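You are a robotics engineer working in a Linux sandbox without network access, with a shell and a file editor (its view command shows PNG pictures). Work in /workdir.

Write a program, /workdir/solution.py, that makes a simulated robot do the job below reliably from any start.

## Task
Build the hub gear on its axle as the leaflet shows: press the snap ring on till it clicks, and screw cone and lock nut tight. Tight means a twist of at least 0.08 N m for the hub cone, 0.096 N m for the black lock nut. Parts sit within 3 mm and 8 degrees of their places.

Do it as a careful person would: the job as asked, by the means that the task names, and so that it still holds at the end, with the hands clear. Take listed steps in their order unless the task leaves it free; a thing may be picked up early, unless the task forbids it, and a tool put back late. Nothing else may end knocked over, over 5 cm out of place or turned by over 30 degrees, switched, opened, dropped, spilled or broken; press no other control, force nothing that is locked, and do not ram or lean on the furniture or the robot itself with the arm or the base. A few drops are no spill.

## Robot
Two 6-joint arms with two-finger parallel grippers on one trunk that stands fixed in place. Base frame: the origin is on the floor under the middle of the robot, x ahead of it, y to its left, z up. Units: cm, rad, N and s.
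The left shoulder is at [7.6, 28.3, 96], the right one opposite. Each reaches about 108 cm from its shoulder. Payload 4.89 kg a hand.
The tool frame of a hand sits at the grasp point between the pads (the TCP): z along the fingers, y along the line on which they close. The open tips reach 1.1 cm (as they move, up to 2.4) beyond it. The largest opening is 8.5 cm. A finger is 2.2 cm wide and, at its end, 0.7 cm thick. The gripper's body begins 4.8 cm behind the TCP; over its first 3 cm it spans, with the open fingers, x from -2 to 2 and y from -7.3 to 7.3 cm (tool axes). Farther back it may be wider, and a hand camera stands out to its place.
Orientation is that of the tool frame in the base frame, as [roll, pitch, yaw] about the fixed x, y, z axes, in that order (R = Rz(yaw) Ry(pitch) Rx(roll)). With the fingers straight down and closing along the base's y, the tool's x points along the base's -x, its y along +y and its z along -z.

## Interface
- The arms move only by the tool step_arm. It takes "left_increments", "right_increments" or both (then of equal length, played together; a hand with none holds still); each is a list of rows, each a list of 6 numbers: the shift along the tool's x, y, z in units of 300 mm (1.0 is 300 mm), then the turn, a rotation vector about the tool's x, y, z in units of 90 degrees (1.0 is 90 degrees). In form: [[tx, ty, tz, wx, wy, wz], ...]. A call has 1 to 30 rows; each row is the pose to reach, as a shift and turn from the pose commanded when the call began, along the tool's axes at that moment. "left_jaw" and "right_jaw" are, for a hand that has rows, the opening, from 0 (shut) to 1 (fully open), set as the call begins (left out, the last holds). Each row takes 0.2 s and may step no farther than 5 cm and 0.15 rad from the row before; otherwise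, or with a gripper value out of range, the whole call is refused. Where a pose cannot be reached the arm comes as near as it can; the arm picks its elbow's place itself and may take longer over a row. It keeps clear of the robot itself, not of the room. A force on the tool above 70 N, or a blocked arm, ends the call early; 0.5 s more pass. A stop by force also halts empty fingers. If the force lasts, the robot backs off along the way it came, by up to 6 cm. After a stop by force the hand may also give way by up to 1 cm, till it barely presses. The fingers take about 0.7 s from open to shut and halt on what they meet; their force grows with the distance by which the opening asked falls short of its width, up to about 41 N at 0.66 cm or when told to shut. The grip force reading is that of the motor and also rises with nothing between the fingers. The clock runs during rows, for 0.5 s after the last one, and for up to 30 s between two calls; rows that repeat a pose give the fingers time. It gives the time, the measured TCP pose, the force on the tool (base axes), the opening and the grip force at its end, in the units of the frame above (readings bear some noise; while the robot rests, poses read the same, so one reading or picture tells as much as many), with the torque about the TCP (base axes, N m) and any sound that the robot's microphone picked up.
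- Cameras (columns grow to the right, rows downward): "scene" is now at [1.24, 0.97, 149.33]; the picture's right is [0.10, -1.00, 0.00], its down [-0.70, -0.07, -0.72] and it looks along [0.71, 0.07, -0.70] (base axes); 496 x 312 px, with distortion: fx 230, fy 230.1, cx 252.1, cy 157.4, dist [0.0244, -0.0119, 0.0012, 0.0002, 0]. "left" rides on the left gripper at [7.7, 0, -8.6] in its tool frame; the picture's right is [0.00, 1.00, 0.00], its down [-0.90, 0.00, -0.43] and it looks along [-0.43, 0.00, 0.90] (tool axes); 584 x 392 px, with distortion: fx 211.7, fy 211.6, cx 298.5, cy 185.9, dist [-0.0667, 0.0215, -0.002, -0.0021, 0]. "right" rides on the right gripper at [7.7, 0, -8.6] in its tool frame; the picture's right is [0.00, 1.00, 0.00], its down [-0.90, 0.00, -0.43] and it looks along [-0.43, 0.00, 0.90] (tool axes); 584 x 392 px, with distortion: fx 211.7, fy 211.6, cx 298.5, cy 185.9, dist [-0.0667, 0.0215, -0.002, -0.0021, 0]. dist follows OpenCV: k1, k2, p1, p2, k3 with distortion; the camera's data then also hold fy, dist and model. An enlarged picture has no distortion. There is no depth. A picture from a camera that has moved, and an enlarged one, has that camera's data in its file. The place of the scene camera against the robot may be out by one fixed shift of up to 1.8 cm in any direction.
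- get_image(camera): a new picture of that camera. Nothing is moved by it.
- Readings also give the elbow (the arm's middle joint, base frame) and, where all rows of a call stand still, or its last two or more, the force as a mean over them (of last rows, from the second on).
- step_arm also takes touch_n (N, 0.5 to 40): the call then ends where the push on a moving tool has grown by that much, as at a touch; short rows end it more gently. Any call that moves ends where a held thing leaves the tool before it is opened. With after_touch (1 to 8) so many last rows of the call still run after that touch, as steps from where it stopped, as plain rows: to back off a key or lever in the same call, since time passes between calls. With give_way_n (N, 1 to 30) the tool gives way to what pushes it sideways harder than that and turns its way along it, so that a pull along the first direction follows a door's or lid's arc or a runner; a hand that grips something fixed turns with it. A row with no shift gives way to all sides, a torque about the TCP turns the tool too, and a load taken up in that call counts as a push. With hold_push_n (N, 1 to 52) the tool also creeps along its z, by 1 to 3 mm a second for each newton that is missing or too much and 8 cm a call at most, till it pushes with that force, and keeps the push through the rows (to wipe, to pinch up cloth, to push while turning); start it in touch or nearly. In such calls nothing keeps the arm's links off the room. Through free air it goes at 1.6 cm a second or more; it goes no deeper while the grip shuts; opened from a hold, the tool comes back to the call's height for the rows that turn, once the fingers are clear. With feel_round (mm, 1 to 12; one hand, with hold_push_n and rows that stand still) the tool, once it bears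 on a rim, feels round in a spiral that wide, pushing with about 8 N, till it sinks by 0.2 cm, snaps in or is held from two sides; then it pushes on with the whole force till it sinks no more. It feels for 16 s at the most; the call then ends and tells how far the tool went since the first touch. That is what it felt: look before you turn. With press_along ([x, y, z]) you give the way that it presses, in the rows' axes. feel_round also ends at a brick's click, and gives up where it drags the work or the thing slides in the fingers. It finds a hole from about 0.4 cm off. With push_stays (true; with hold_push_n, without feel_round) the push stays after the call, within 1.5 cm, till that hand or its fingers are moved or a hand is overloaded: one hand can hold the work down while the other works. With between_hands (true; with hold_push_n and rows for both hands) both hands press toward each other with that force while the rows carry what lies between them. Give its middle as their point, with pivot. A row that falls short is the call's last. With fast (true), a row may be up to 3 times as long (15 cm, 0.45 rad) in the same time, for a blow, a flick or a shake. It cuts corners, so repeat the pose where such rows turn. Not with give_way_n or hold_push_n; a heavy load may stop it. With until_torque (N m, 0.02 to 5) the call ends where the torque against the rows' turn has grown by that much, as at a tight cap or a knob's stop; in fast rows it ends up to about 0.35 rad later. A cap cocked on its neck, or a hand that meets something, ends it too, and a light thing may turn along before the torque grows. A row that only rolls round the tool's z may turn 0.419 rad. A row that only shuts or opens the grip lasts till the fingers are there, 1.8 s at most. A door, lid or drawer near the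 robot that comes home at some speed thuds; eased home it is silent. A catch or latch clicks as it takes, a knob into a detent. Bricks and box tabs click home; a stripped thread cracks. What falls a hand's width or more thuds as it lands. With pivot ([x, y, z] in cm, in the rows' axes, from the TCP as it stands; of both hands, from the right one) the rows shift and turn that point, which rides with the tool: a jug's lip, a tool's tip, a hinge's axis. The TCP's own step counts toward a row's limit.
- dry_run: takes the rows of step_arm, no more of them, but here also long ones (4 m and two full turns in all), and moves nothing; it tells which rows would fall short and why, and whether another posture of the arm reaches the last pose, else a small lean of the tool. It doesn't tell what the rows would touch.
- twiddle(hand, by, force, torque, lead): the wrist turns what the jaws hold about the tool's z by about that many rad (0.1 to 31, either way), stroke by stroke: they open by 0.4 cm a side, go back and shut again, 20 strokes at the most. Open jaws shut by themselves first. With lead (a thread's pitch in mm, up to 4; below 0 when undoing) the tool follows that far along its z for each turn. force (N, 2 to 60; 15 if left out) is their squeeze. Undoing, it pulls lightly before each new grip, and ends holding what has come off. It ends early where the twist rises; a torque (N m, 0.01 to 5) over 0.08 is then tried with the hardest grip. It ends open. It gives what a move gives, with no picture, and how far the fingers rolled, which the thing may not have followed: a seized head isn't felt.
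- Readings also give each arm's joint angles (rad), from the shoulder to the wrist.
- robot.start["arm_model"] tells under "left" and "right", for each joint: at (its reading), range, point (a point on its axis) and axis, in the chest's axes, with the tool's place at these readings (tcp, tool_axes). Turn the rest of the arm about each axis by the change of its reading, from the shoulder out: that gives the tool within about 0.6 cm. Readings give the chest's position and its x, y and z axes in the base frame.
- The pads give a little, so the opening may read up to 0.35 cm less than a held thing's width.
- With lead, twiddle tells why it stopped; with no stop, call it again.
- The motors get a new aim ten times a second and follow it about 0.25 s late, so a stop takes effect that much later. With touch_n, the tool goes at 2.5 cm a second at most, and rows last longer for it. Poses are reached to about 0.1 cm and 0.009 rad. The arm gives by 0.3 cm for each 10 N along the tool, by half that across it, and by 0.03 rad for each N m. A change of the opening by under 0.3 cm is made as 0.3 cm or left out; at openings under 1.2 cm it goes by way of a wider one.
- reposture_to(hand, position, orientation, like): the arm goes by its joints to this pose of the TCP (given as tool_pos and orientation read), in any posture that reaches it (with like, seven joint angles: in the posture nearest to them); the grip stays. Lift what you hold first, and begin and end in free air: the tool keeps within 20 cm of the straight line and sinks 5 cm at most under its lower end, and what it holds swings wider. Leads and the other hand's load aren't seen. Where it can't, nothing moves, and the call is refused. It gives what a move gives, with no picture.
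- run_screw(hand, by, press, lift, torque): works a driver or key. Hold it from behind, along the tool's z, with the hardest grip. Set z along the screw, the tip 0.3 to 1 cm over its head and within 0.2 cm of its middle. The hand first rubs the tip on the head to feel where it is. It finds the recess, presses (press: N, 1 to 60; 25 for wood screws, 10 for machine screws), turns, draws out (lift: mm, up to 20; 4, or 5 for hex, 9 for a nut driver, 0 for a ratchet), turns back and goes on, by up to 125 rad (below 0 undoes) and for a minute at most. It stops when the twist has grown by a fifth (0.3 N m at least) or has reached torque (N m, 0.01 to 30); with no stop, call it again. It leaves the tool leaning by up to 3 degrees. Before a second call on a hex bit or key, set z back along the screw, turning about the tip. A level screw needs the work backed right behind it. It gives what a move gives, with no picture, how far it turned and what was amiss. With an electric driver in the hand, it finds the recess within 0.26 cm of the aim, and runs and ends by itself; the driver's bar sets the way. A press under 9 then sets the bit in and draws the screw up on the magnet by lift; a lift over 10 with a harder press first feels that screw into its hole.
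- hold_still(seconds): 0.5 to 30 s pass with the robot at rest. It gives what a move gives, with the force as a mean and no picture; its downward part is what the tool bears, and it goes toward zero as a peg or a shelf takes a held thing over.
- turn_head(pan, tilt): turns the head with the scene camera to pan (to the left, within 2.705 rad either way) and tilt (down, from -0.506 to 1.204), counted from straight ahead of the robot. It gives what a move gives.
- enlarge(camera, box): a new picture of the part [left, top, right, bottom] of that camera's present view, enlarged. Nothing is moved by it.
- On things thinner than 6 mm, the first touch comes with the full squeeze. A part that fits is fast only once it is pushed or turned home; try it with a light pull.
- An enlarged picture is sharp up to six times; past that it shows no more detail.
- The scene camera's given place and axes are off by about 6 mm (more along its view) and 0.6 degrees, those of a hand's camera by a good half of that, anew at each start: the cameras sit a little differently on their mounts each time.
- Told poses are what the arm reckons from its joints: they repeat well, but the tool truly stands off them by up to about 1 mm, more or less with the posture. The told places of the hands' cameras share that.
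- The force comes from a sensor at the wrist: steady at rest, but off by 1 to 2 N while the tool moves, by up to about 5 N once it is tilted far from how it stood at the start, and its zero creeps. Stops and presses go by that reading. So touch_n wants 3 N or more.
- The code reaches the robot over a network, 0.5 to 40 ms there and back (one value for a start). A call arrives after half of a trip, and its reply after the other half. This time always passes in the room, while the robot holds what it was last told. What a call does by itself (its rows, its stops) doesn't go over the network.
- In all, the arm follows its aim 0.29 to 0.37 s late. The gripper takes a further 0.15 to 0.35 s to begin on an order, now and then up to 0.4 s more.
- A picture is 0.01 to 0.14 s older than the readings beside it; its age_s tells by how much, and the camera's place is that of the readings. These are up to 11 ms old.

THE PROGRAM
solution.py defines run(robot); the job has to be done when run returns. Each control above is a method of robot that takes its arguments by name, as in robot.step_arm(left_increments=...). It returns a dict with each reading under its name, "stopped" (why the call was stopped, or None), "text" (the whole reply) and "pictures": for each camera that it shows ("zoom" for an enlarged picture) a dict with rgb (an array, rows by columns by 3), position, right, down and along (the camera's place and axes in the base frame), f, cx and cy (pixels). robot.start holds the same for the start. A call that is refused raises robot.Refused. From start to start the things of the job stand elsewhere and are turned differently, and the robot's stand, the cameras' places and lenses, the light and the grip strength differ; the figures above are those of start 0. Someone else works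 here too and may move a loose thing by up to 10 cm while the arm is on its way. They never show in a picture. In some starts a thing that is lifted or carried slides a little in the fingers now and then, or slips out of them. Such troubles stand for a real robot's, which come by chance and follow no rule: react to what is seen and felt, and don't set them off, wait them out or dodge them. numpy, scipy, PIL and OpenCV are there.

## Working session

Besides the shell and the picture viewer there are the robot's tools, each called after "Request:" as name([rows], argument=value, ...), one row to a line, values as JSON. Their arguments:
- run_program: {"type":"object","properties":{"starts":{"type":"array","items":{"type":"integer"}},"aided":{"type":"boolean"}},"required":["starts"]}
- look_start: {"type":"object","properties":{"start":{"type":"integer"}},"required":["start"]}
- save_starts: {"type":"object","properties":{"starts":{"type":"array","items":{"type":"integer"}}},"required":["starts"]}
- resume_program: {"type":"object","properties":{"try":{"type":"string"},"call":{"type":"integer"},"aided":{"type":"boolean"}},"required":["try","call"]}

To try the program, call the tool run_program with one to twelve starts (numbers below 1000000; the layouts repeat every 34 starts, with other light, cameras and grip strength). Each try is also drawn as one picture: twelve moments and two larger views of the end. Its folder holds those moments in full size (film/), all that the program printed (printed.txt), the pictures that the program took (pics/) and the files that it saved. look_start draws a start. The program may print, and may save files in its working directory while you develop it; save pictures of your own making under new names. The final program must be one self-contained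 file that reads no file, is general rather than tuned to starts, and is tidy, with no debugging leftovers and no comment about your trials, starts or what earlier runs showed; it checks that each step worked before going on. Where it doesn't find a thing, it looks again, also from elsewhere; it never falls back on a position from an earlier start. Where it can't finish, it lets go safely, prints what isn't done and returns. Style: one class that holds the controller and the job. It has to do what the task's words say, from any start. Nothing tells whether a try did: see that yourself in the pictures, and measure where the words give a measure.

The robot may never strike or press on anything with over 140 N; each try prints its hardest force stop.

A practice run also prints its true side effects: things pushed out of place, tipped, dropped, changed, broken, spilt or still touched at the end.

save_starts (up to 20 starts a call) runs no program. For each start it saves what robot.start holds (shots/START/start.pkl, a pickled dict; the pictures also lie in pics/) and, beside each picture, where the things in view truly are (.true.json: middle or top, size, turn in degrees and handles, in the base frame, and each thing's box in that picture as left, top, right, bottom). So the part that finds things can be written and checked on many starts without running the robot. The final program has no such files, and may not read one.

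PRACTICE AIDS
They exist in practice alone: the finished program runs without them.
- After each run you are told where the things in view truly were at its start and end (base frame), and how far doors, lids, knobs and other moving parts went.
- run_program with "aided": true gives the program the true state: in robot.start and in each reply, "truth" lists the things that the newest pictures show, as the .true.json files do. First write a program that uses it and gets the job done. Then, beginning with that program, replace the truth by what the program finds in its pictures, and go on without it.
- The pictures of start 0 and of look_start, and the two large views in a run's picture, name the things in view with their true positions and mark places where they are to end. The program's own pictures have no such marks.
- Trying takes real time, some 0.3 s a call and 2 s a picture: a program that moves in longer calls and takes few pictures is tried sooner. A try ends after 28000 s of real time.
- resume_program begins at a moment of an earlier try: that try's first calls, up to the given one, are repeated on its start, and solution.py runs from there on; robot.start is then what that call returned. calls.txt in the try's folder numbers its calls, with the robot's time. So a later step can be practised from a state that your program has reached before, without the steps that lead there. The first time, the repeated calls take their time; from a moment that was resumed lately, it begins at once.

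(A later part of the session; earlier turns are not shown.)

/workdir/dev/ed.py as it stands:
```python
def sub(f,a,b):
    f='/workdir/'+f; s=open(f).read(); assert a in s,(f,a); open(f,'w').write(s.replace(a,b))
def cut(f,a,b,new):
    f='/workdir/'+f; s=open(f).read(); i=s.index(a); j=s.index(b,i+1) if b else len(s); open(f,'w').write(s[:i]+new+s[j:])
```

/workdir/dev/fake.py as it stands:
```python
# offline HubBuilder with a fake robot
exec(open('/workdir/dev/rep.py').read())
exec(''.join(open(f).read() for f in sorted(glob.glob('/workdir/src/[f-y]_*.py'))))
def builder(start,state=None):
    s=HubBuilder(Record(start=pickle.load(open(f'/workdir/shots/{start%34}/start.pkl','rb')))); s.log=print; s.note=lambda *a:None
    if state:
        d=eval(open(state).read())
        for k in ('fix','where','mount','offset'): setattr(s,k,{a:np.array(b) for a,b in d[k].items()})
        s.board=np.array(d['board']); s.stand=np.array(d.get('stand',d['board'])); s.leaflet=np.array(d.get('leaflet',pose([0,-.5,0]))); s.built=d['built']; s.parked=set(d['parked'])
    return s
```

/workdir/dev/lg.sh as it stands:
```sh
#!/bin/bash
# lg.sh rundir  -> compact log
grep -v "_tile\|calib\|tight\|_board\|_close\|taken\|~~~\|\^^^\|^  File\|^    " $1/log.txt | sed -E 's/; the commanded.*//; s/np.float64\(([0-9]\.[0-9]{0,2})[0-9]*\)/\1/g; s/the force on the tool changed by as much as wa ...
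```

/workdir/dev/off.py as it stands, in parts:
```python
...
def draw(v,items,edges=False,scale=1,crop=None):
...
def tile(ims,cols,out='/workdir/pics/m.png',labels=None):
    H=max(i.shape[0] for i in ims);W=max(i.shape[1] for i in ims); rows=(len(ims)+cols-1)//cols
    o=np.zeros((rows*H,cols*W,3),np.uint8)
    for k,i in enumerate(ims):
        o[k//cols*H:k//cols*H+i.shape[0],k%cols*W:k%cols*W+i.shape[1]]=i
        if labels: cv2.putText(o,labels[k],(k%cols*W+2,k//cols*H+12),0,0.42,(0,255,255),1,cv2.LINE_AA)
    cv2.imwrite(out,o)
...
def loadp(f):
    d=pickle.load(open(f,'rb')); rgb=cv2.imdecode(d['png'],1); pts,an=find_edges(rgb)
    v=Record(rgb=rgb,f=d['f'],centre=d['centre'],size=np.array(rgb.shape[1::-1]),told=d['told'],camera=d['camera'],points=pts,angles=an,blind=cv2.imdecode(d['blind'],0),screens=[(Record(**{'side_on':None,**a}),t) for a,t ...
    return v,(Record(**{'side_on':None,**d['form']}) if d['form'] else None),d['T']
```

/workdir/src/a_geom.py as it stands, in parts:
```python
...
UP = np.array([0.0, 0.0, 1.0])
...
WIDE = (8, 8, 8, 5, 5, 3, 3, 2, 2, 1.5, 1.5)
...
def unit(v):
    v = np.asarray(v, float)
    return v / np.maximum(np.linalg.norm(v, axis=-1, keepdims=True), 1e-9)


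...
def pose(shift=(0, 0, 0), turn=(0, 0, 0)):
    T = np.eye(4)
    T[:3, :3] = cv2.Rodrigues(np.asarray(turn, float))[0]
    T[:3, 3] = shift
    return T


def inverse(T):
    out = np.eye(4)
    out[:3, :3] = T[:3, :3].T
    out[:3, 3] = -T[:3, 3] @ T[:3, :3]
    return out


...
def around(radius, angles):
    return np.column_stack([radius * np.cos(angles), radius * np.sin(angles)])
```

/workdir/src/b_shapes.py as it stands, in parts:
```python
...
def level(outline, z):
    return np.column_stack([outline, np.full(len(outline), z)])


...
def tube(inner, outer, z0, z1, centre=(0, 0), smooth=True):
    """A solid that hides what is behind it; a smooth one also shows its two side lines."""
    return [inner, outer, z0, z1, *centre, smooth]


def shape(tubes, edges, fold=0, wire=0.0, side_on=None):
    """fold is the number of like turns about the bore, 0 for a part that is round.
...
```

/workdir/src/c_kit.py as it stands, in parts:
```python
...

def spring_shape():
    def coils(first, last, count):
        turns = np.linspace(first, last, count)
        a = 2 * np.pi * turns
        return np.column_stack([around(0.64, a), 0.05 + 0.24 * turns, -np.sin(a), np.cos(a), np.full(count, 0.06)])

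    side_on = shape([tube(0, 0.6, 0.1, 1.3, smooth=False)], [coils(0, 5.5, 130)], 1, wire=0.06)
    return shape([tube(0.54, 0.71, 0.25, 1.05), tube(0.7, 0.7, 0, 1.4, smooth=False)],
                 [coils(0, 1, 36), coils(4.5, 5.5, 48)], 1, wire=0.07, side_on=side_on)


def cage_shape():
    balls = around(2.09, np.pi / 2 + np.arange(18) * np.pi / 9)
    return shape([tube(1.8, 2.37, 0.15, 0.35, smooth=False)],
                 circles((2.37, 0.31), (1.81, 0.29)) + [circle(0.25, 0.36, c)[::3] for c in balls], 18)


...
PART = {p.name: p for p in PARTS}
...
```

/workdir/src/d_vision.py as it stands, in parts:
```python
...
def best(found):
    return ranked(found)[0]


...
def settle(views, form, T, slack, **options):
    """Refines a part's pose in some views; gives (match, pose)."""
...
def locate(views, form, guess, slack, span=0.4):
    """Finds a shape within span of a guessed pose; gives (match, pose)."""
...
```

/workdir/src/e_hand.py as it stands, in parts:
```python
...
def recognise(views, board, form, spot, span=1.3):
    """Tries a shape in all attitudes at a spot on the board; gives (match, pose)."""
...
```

View /workdir/pics/m.png

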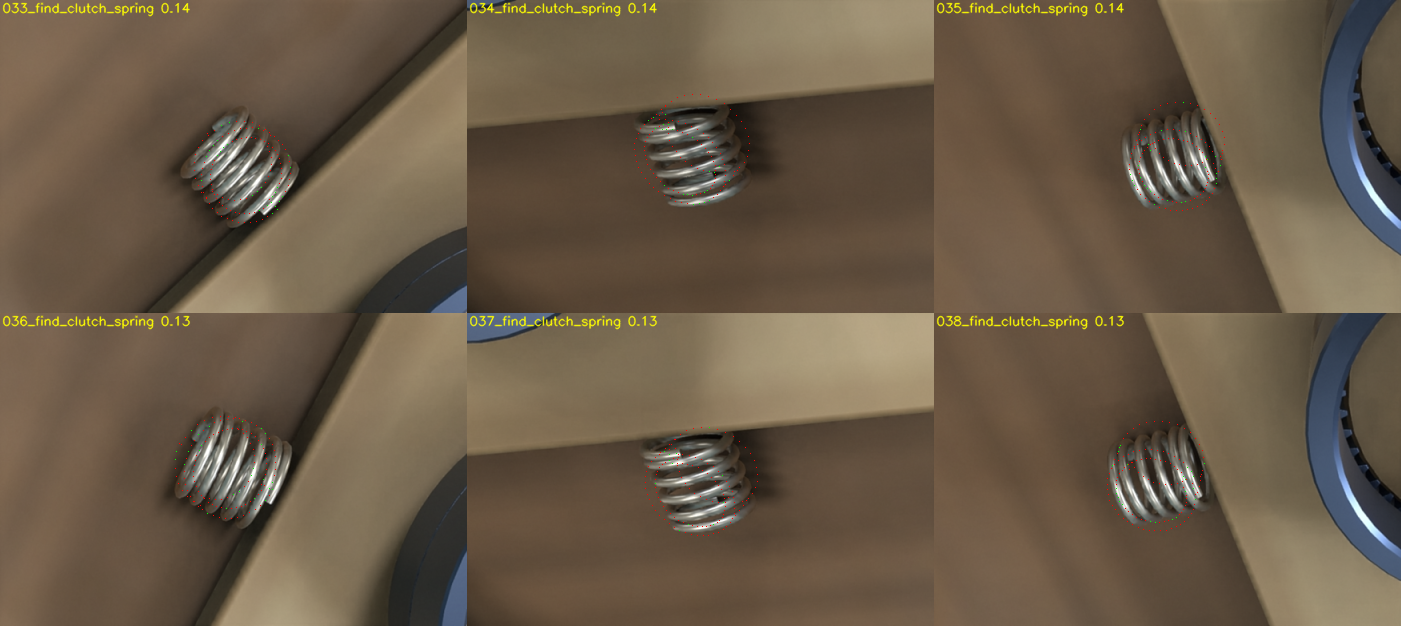

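```bash
cd /workdir && cat > dev/t.py <<'E'
exec(open('/workdir/dev/rep.py').read())
V=[loadp(f)[0] for f in sorted(glob.glob('runs/016_start6/03[3-8]*.pkl'))]; B=V[0].meta['board']
st=eval(open('runs/016_start6/state_69.txt').read()); T0=np.array(st['where']['clutch spring'])
def coil(R,p,n,w,sg=1):
    t=np.linspace(0,n,150); a=2*np.pi*t*sg
    return shape([tube(0,R-.04,0.1,1.3,smooth=False)],[np.column_stack([around(R,a),.7+p*(t-n/2),-np.sin(a)*sg,np.cos(a)*sg,np.full(150,p/6.28/R)])],1,wire=w)
res=[]
for sg in (1,-1):
  for p in (.22,.24,.26):
    f=coil(.63,p,5,.08,sg)
    r=best(settle(V[:3],f,T0@pose(turn=UP*k*.785),[1,1,.4,.3,.3,.3],reaches=WIDE) for k in range(8)); print(sg,p,r[0]); res.append((r[0],(sg,p,r[1])))
sg,p,T=best(res)[1]; P=[.63,p,5,.08]
for it in range(3):
    for i,d in enumerate((.01,.004,.25,.008)):
        c=[]
        for k in (-2,-1,0,1,2):
            Q=list(P);Q[i]+=k*d
            r=settle(V,coil(*Q,sg),T@pose(turn=-UP*sg*np.pi*(Q[2]-P[2])),[1,1,.4,.3,.3,.3]); c.append((r[0]*Q[2]**.5,(Q,r[1],r[0])))
        P,T,sc=best(c)[1]
    print(np.round(P,3),sc,(inverse(B)@T)[:3,2:].T)
tile([draw(v,[(coil(*P,sg),T)],crop=450) for v in V],3)
E
python3 dev/t.py
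```

```text
1 0.22 0.28247018958167636
1 0.24 0.2984256221267011
1 0.26 0.30061139131484826
-1 0.22 0.24804663825935433
-1 0.24 0.24323617816040471
-1 0.26 0.256506622821732
[0.64  0.268 5.5   0.08 ] 0.32645096642100957 [[-1.    -0.02   0.007]
 [ 9.342 26.854 -0.507]]
[0.64  0.272 5.5   0.064] 0.33288950885806406 [[-1.    -0.007 -0.008]
 [ 9.345 26.856 -0.478]]
[0.66  0.28  5.    0.064] 0.42540853038058646 [[-1.     0.    -0.007]
 [ 9.348 26.828 -0.49 ]]
```

View /workdir/pics/m.png

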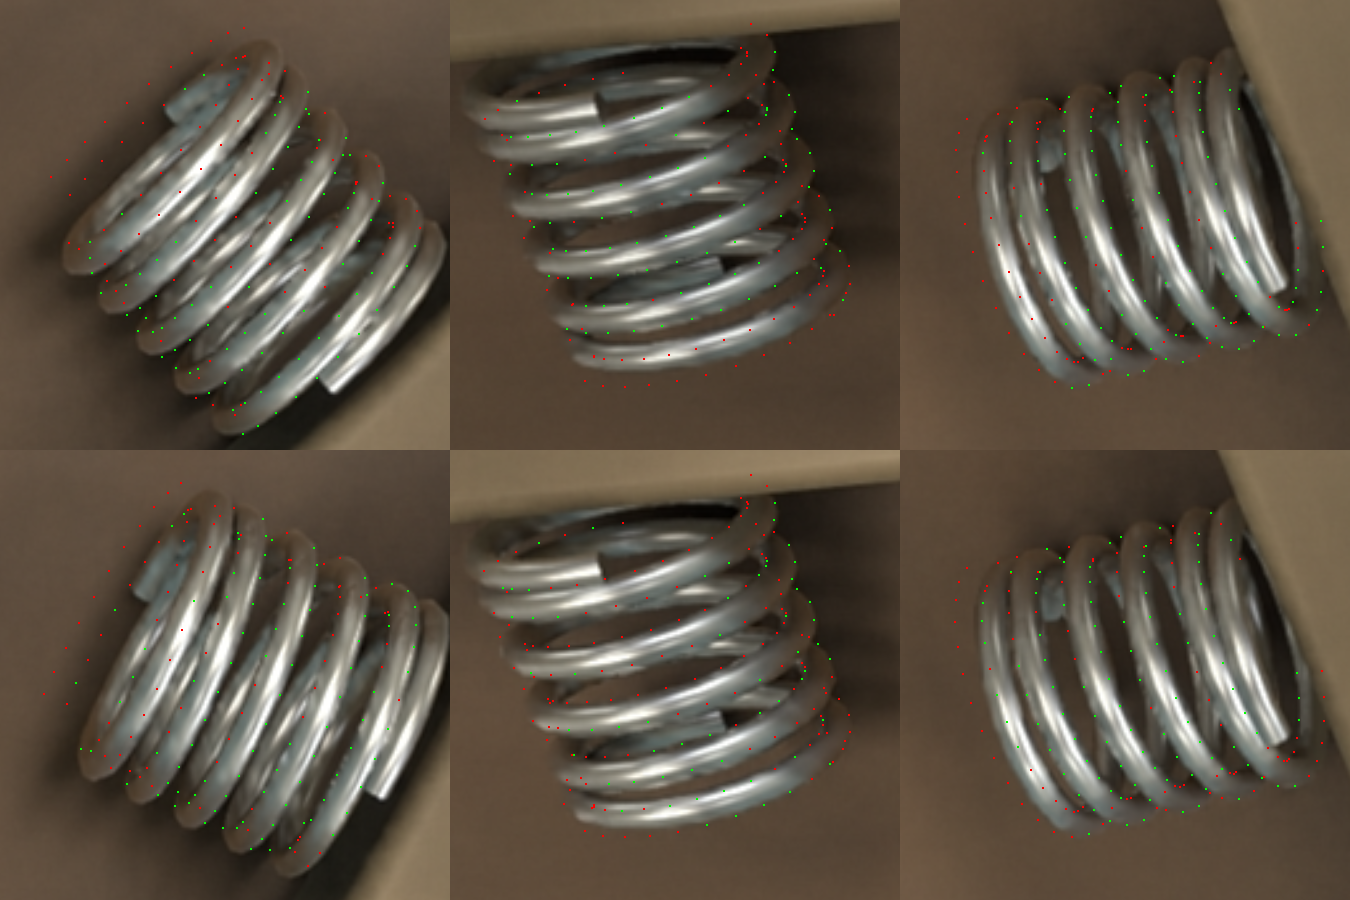

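```bash
cd /workdir && cat > dev/t.py <<'E'
exec(open('/workdir/dev/rep.py').read())
V=[loadp(f)[0] for f in sorted(glob.glob('runs/016_start6/03[3-8]*.pkl'))]; B=V[0].meta['board']
st=eval(open('runs/016_start6/state_69.txt').read()); T0=np.array(st['where']['clutch spring'])
def coil(R,p,n,w,h,e):
    t=np.linspace(0,n,150); a=2*np.pi*t; z=.7+np.interp(t,[0,e,n-e,n],[-h,p*(e-n/2),p*(n/2-e),h]); P=level(around(R,a),z)
    return shape([tube(0,R-.04,0.1,1.3,smooth=False)],[np.hstack([P,unit(np.gradient(P,axis=0))])],1,wire=w)
P=[.635,.28,5.5,.07,.63,.6]
sc,T=best(settle(V[:3],coil(*P),T0@pose(UP*dz,UP*k*.785),[1,1,.4,.3,.3,.3],reaches=WIDE) for k in range(8) for dz in (0,.15,.3)); print(sc)
for it in range(3):
    for i,d in enumerate((.01,.004,0,.005,.02,.15)):
        c=[]
        for k in (-2,-1,0,1,2)[:5 if d else 1]:
            Q=list(P);Q[i]+=k*d
            r=settle(V,coil(*Q),T,[1,1,.4,.3,.3,.3]); c.append((r[0],(Q,r[1],r[0])))
        P,T,sc=best(c)[1]
    print(np.round(P,3),sc,(inverse(B)@T)[:3,2:].T)
tile([draw(v,[(coil(*P),T)],crop=400) for v in V[:3]],3)
E
python3 dev/t.py
```

```text
0.41478786906693205
[0.655 0.276 5.5   0.06  0.59  0.6  ] 0.4168426832107004 [[-1.     0.001 -0.016]
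 [ 9.216 26.835 -0.478]]
[0.665 0.284 5.5   0.06  0.59  0.6  ] 0.46808949994826327 [[-1.     0.005 -0.009]
 [ 9.213 26.825 -0.495]]
[0.665 0.284 5.5   0.06  0.59  0.6  ] 0.4659089579847101 [[-1.     0.005 -0.009]
 [ 9.212 26.825 -0.496]]
```

View /workdir/pics/m.png

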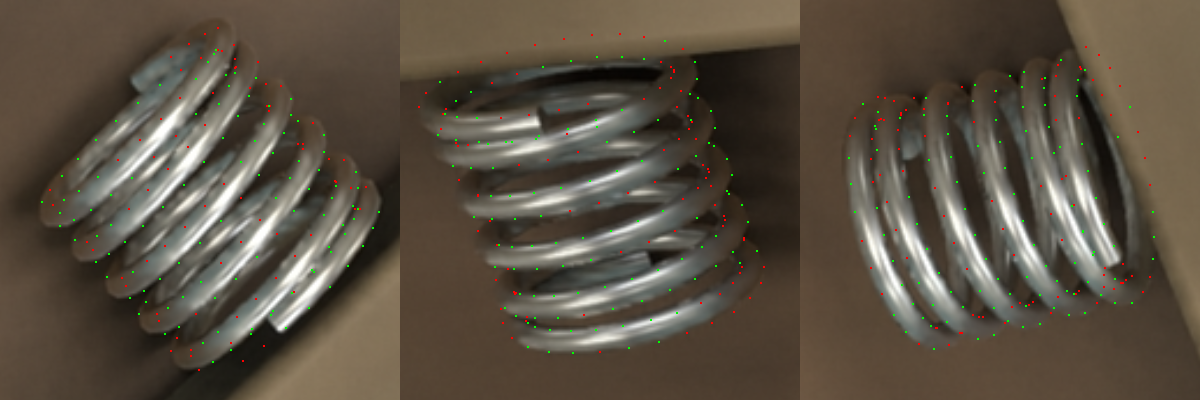

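```bash
cd /workdir && cp src/c_kit.py /tmp/c_old.py && python3 - <<'E'
exec(open('/workdir/dev/ed.py').read())
cut('src/c_kit.py','def spring_shape','def cage_shape','''def spring_shape():
    turns = np.linspace(0, 5.5, 176)
    line = level(around(0.65, 2 * np.pi * turns), np.interp(turns, [0.6, 4.9], [0.09, 1.31]))
    coils = np.hstack([line, unit(np.gradient(line, axis=0))])
    return shape([tube(0.55, 0.71, 0.25, 1.1), tube(0.7, 0.7, 0, 1.4, smooth=False)], [coils[:30], coils[-36:]], 1,
                 wire=0.065, side_on=shape([tube(0, 0.6, 0.1, 1.3, smooth=False)], [coils], 1, wire=0.062))


''')
E
cat > dev/t.py <<'E'
exec(open('/workdir/dev/rep.py').read())
V=[loadp(f)[0] for f in sorted(glob.glob('runs/016_start6/03[3-8]*.pkl'))]; B=V[0].meta['board']; f=PART['clutch spring'].form
for vs in (V[:3],V[3:]):
  for sp in ([8.5,26.8],[9,26.3]):
    t=time.time(); sc,T=recognise(vs,B,f,np.array(sp)); print(sc,(inverse(B)@T)[:3,2:].T.ravel(),time.time()-t)
ims=[]
for fn in sorted(glob.glob('runs/007*/*clutch_spring.pkl')):
    v,_,T=loadp(fn)
    r=[locate([v],f,T@pose(turn=UP*k*.785),[.3,.3,.02,0,0,.5]) for k in range(8)]
    print(fn,np.round([a for a,_ in r],2),np.array([(b-T)[:2,3] for _,b in r]).T.round(2)); ims.append(draw(v,[(f,best(r)[1])],crop=300))
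tile(ims,4)
E
python3 dev/t.py; cat dev/stock.py; python3 dev/stock.py runs/015_start1[0-5] runs/016_start6 2>&1 | grep spring
```

```text
0.13263809784536812 [ 0.     0.     1.     8.396 26.801 -1.246] 0.9399900436401367
0.13158887657221874 [ 0.9    0.02   0.434  7.942 26.816 -0.692] 0.8978748321533203
0.12502493310000445 [ 0.     0.     1.     8.417 26.697 -1.18 ] 0.9967541694641113
0.1263712876598106 [ 0.901  0.042  0.432  7.91  26.795 -0.7  ] 0.8905074596405029
runs/007_start11/057_pre_clutch_spring.pkl [0.79 0.75 0.74 0.71 0.76 0.79 0.77 0.78] [[-0.   -0.   -0.   -0.01 -0.01 -0.   -0.01 -0.  ]
 [-0.02 -0.03 -0.01 -0.02 -0.02 -0.02 -0.03 -0.03]]
runs/007_start11/058_held_clutch_spring.pkl [0.52 0.59 0.58 0.49 0.53 0.63 0.6  0.56] [[-0.01 -0.01 -0.01 -0.01 -0.01 -0.01 -0.02  0.  ]
 [-0.04 -0.05 -0.06 -0.01 -0.03 -0.04 -0.05 -0.04]]
runs/007_start11/059_held_clutch_spring.pkl [0.54 0.5  0.58 0.62 0.53 0.58 0.53 0.58] [[ 0.01  0.01  0.01 -0.   -0.    0.01  0.   -0.  ]
 [-0.03 -0.03 -0.02 -0.03 -0.03 -0.02 -0.01 -0.02]]
runs/007_start11/061_after_clutch_spring.pkl [0.57 0.58 0.63 0.58 0.55 0.61 0.56 0.55] [[ 0.14  0.14  0.14  0.14  0.14  0.15  0.15  0.14]
 [-0.11 -0.11 -0.11 -0.08 -0.07 -0.09 -0.08 -0.11]]
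exec(open('/workdir/dev/fake.py').read())
for run in sys.argv[1:]:
    k=int(run.split('start')[1]); V,st=tiles(run); s=builder(k,sorted(glob.glob(run+'/state_*'),key=os.path.getmtime)[0]); o=[]; t=truths(k); t0=time.time()
    def log(_,name,score,x):
        e=''
        if x is not False and name in t: e=np.linalg.norm((apply(s.where[name],UP*PART[name].form.height/2)-t[name]['centre'])[:2]); e='' if e<.6 else ' ERR%.1f'%e
        o.append('%s %.2f'%(name.split()[-1][:4],score)+(' NONE' if x is False else ' t%.0f'%x[1]+(' '+str(x[0][:2].round(1)) if name=='hub cone' else ''))+e)
    s.log=log; s.take_stock(V); print(k,' | '.join(o),'%.0fs'%(time.time()-t0),flush=True)
    st['where']={a:b.tolist() for a,b in s.where.items()}; open(f'data/state{k}.txt','w').write(repr(st))
```

View /workdir/pics/m.png

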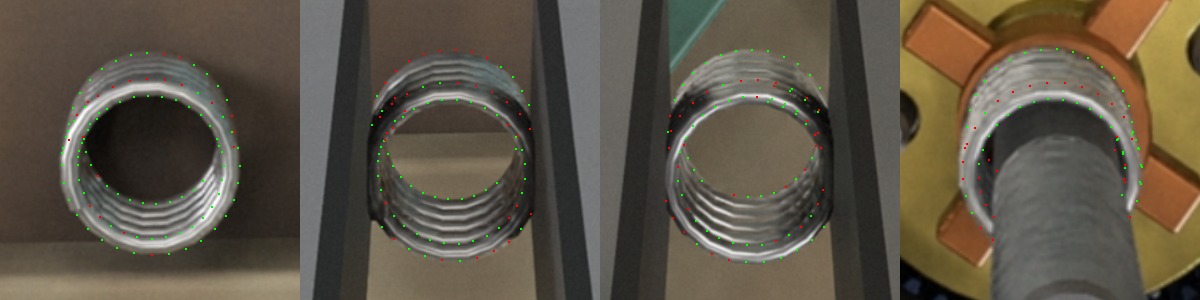

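```bash
cd /workdir && for k in 11 14; do dev/lg.sh runs/016_start$k 230 | uniq -f2 | grep -B3 -A9 -m1 "twist at" | sed 's/>> twiddle//'; echo; done; grep -h -A12 "twiddle" runs/016_start11/replies.txt | head -24 | cut -c1-200
```

```text
130 twiddled 31.42 [-0.04 0.05 -0.54] -0.00 [0.5 0.4 -0.4] 2.48
133  ['fingers rolled: 3.14', 'strokes: 2']
133 twiddled 34.56 [-0.00 -0.00 -0.59] -0.00 [0.4 0.1 0. ] 2.48
136  ['fingers rolled: 0.0', 'strokes: 2', 'stopped: the twist at the wrist rose to the torque asked for']
136 twiddled 37.70 [-0.00 -0.07 -0.62] 0.06 [0.6 0.6 0. ] 2.52
138  ['fingers rolled: 0.0', 'strokes: 2', 'stopped: the twist at the wrist rose to the torque asked for']
138 twiddled 37.70 [-0.04 0.01 -0.52] 0.12 [0.4 0.2 -0.3] 2.48
143 042_after_hub_cone 0.58 [-0.07 0.01 0.09] [0. 0. -5.13] 
145 before 0.0 [0.4 0.3 0.2] 0.03 2.6
146 gripped 0.00 [0.4 0.3 0.7] -0.13 1.6
147 step 0.02 [0.3 0.5 0.3] 0.11 1.6
148 step 0.05 [0.2 0.2 0.3] 0.16 1.6
149 step 0.08 [0.6 -0.2 0.3] 0.2 1.6

129 twiddled 28.27 [-0.01 -0.02 -0.47] -0.00 [-0.3 0.8 1.1] 2.52
132  ['fingers rolled: 3.14', 'strokes: 2']
132 twiddled 31.42 [-0.01 -0.04 -0.58] 0.00 [-0.7 -0.3 0.8] 2.52
135  ['fingers rolled: 2.23', 'strokes: 3', 'stopped: the twist at the wrist rose to the torque asked for']
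135 twiddled 34.56 [-0.02 0.03 -0.59] -0.13 [-0.4 0.4 0.3] 2.52
137  ['fingers rolled: 0.01', 'strokes: 2', 'stopped: the twist at the wrist rose to the torque asked for']
137 twiddled 36.79 [-0.07 0.05 -0.54] 0.07 [-0.9 0. 0. ] 2.61
142 042_after_hub_cone 0.58 [-0.08 0.01 0.05] [0. 0. -4.12] 
144 before -0.00 [0. 0.4 0.7] 0.05 2.64
145 gripped -0.00 [-0.7 0.9 0.3] 0.02 1.59
146 step 0.02 [-0.3 0.2 3. ] 0.16 1.59
147 open 0.02 [-0.8 -0.2 0.5] 0.03 2.61
148 PLAN lock washer left 0.84 lean 5.0 drop 0 gap 0.39 spare 1.25

## 100 twiddle {'hand': 'right', 'by': 3.141592653589793, 'lead': 1.0, 'torque': 0.14} 
clock: 224.1
left_tool_pos: [52.11, 47.94, 106.09]
left_orientation: [3.14, 0.001, -3.138]
left_contact_force: [-0.7, 0.2, 0.6]
left_mean force: [-0.42, 0.14, 0.55]
left_wrist_torque: [-0.05, -0.1, 0.0]
left_gripper_width: 8.52
left_grip_force: 0.2
left_joint angles: [-0.421, -0.091, 0.0, 1.869, 1.78, 1.573, -0.417]
left_elbow: [2.71, 39.81, 138.3]
right_tool_pos: [76.6, -7.35, 88.87]
right_orientation: [-3.14, 0.0, 2.014]
--
## 103 twiddle {'hand': 'right', 'by': 3.141592653589793, 'lead': 1.0, 'torque': 0.14} 
clock: 241.1
left_tool_pos: [52.11, 47.94, 106.09]
left_orientation: [3.14, 0.001, -3.138]
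left_contact_force: [-0.6, 0.1, 0.6]
left_mean force: [-0.45, 0.17, 0.58]
left_wrist_torque: [-0.05, -0.09, -0.01]
left_gripper_width: 8.52
left_grip_force: 0.0
left_joint angles: [-0.421, -0.091, 0.0, 1.869, 1.78, 1.573, -0.417]
```

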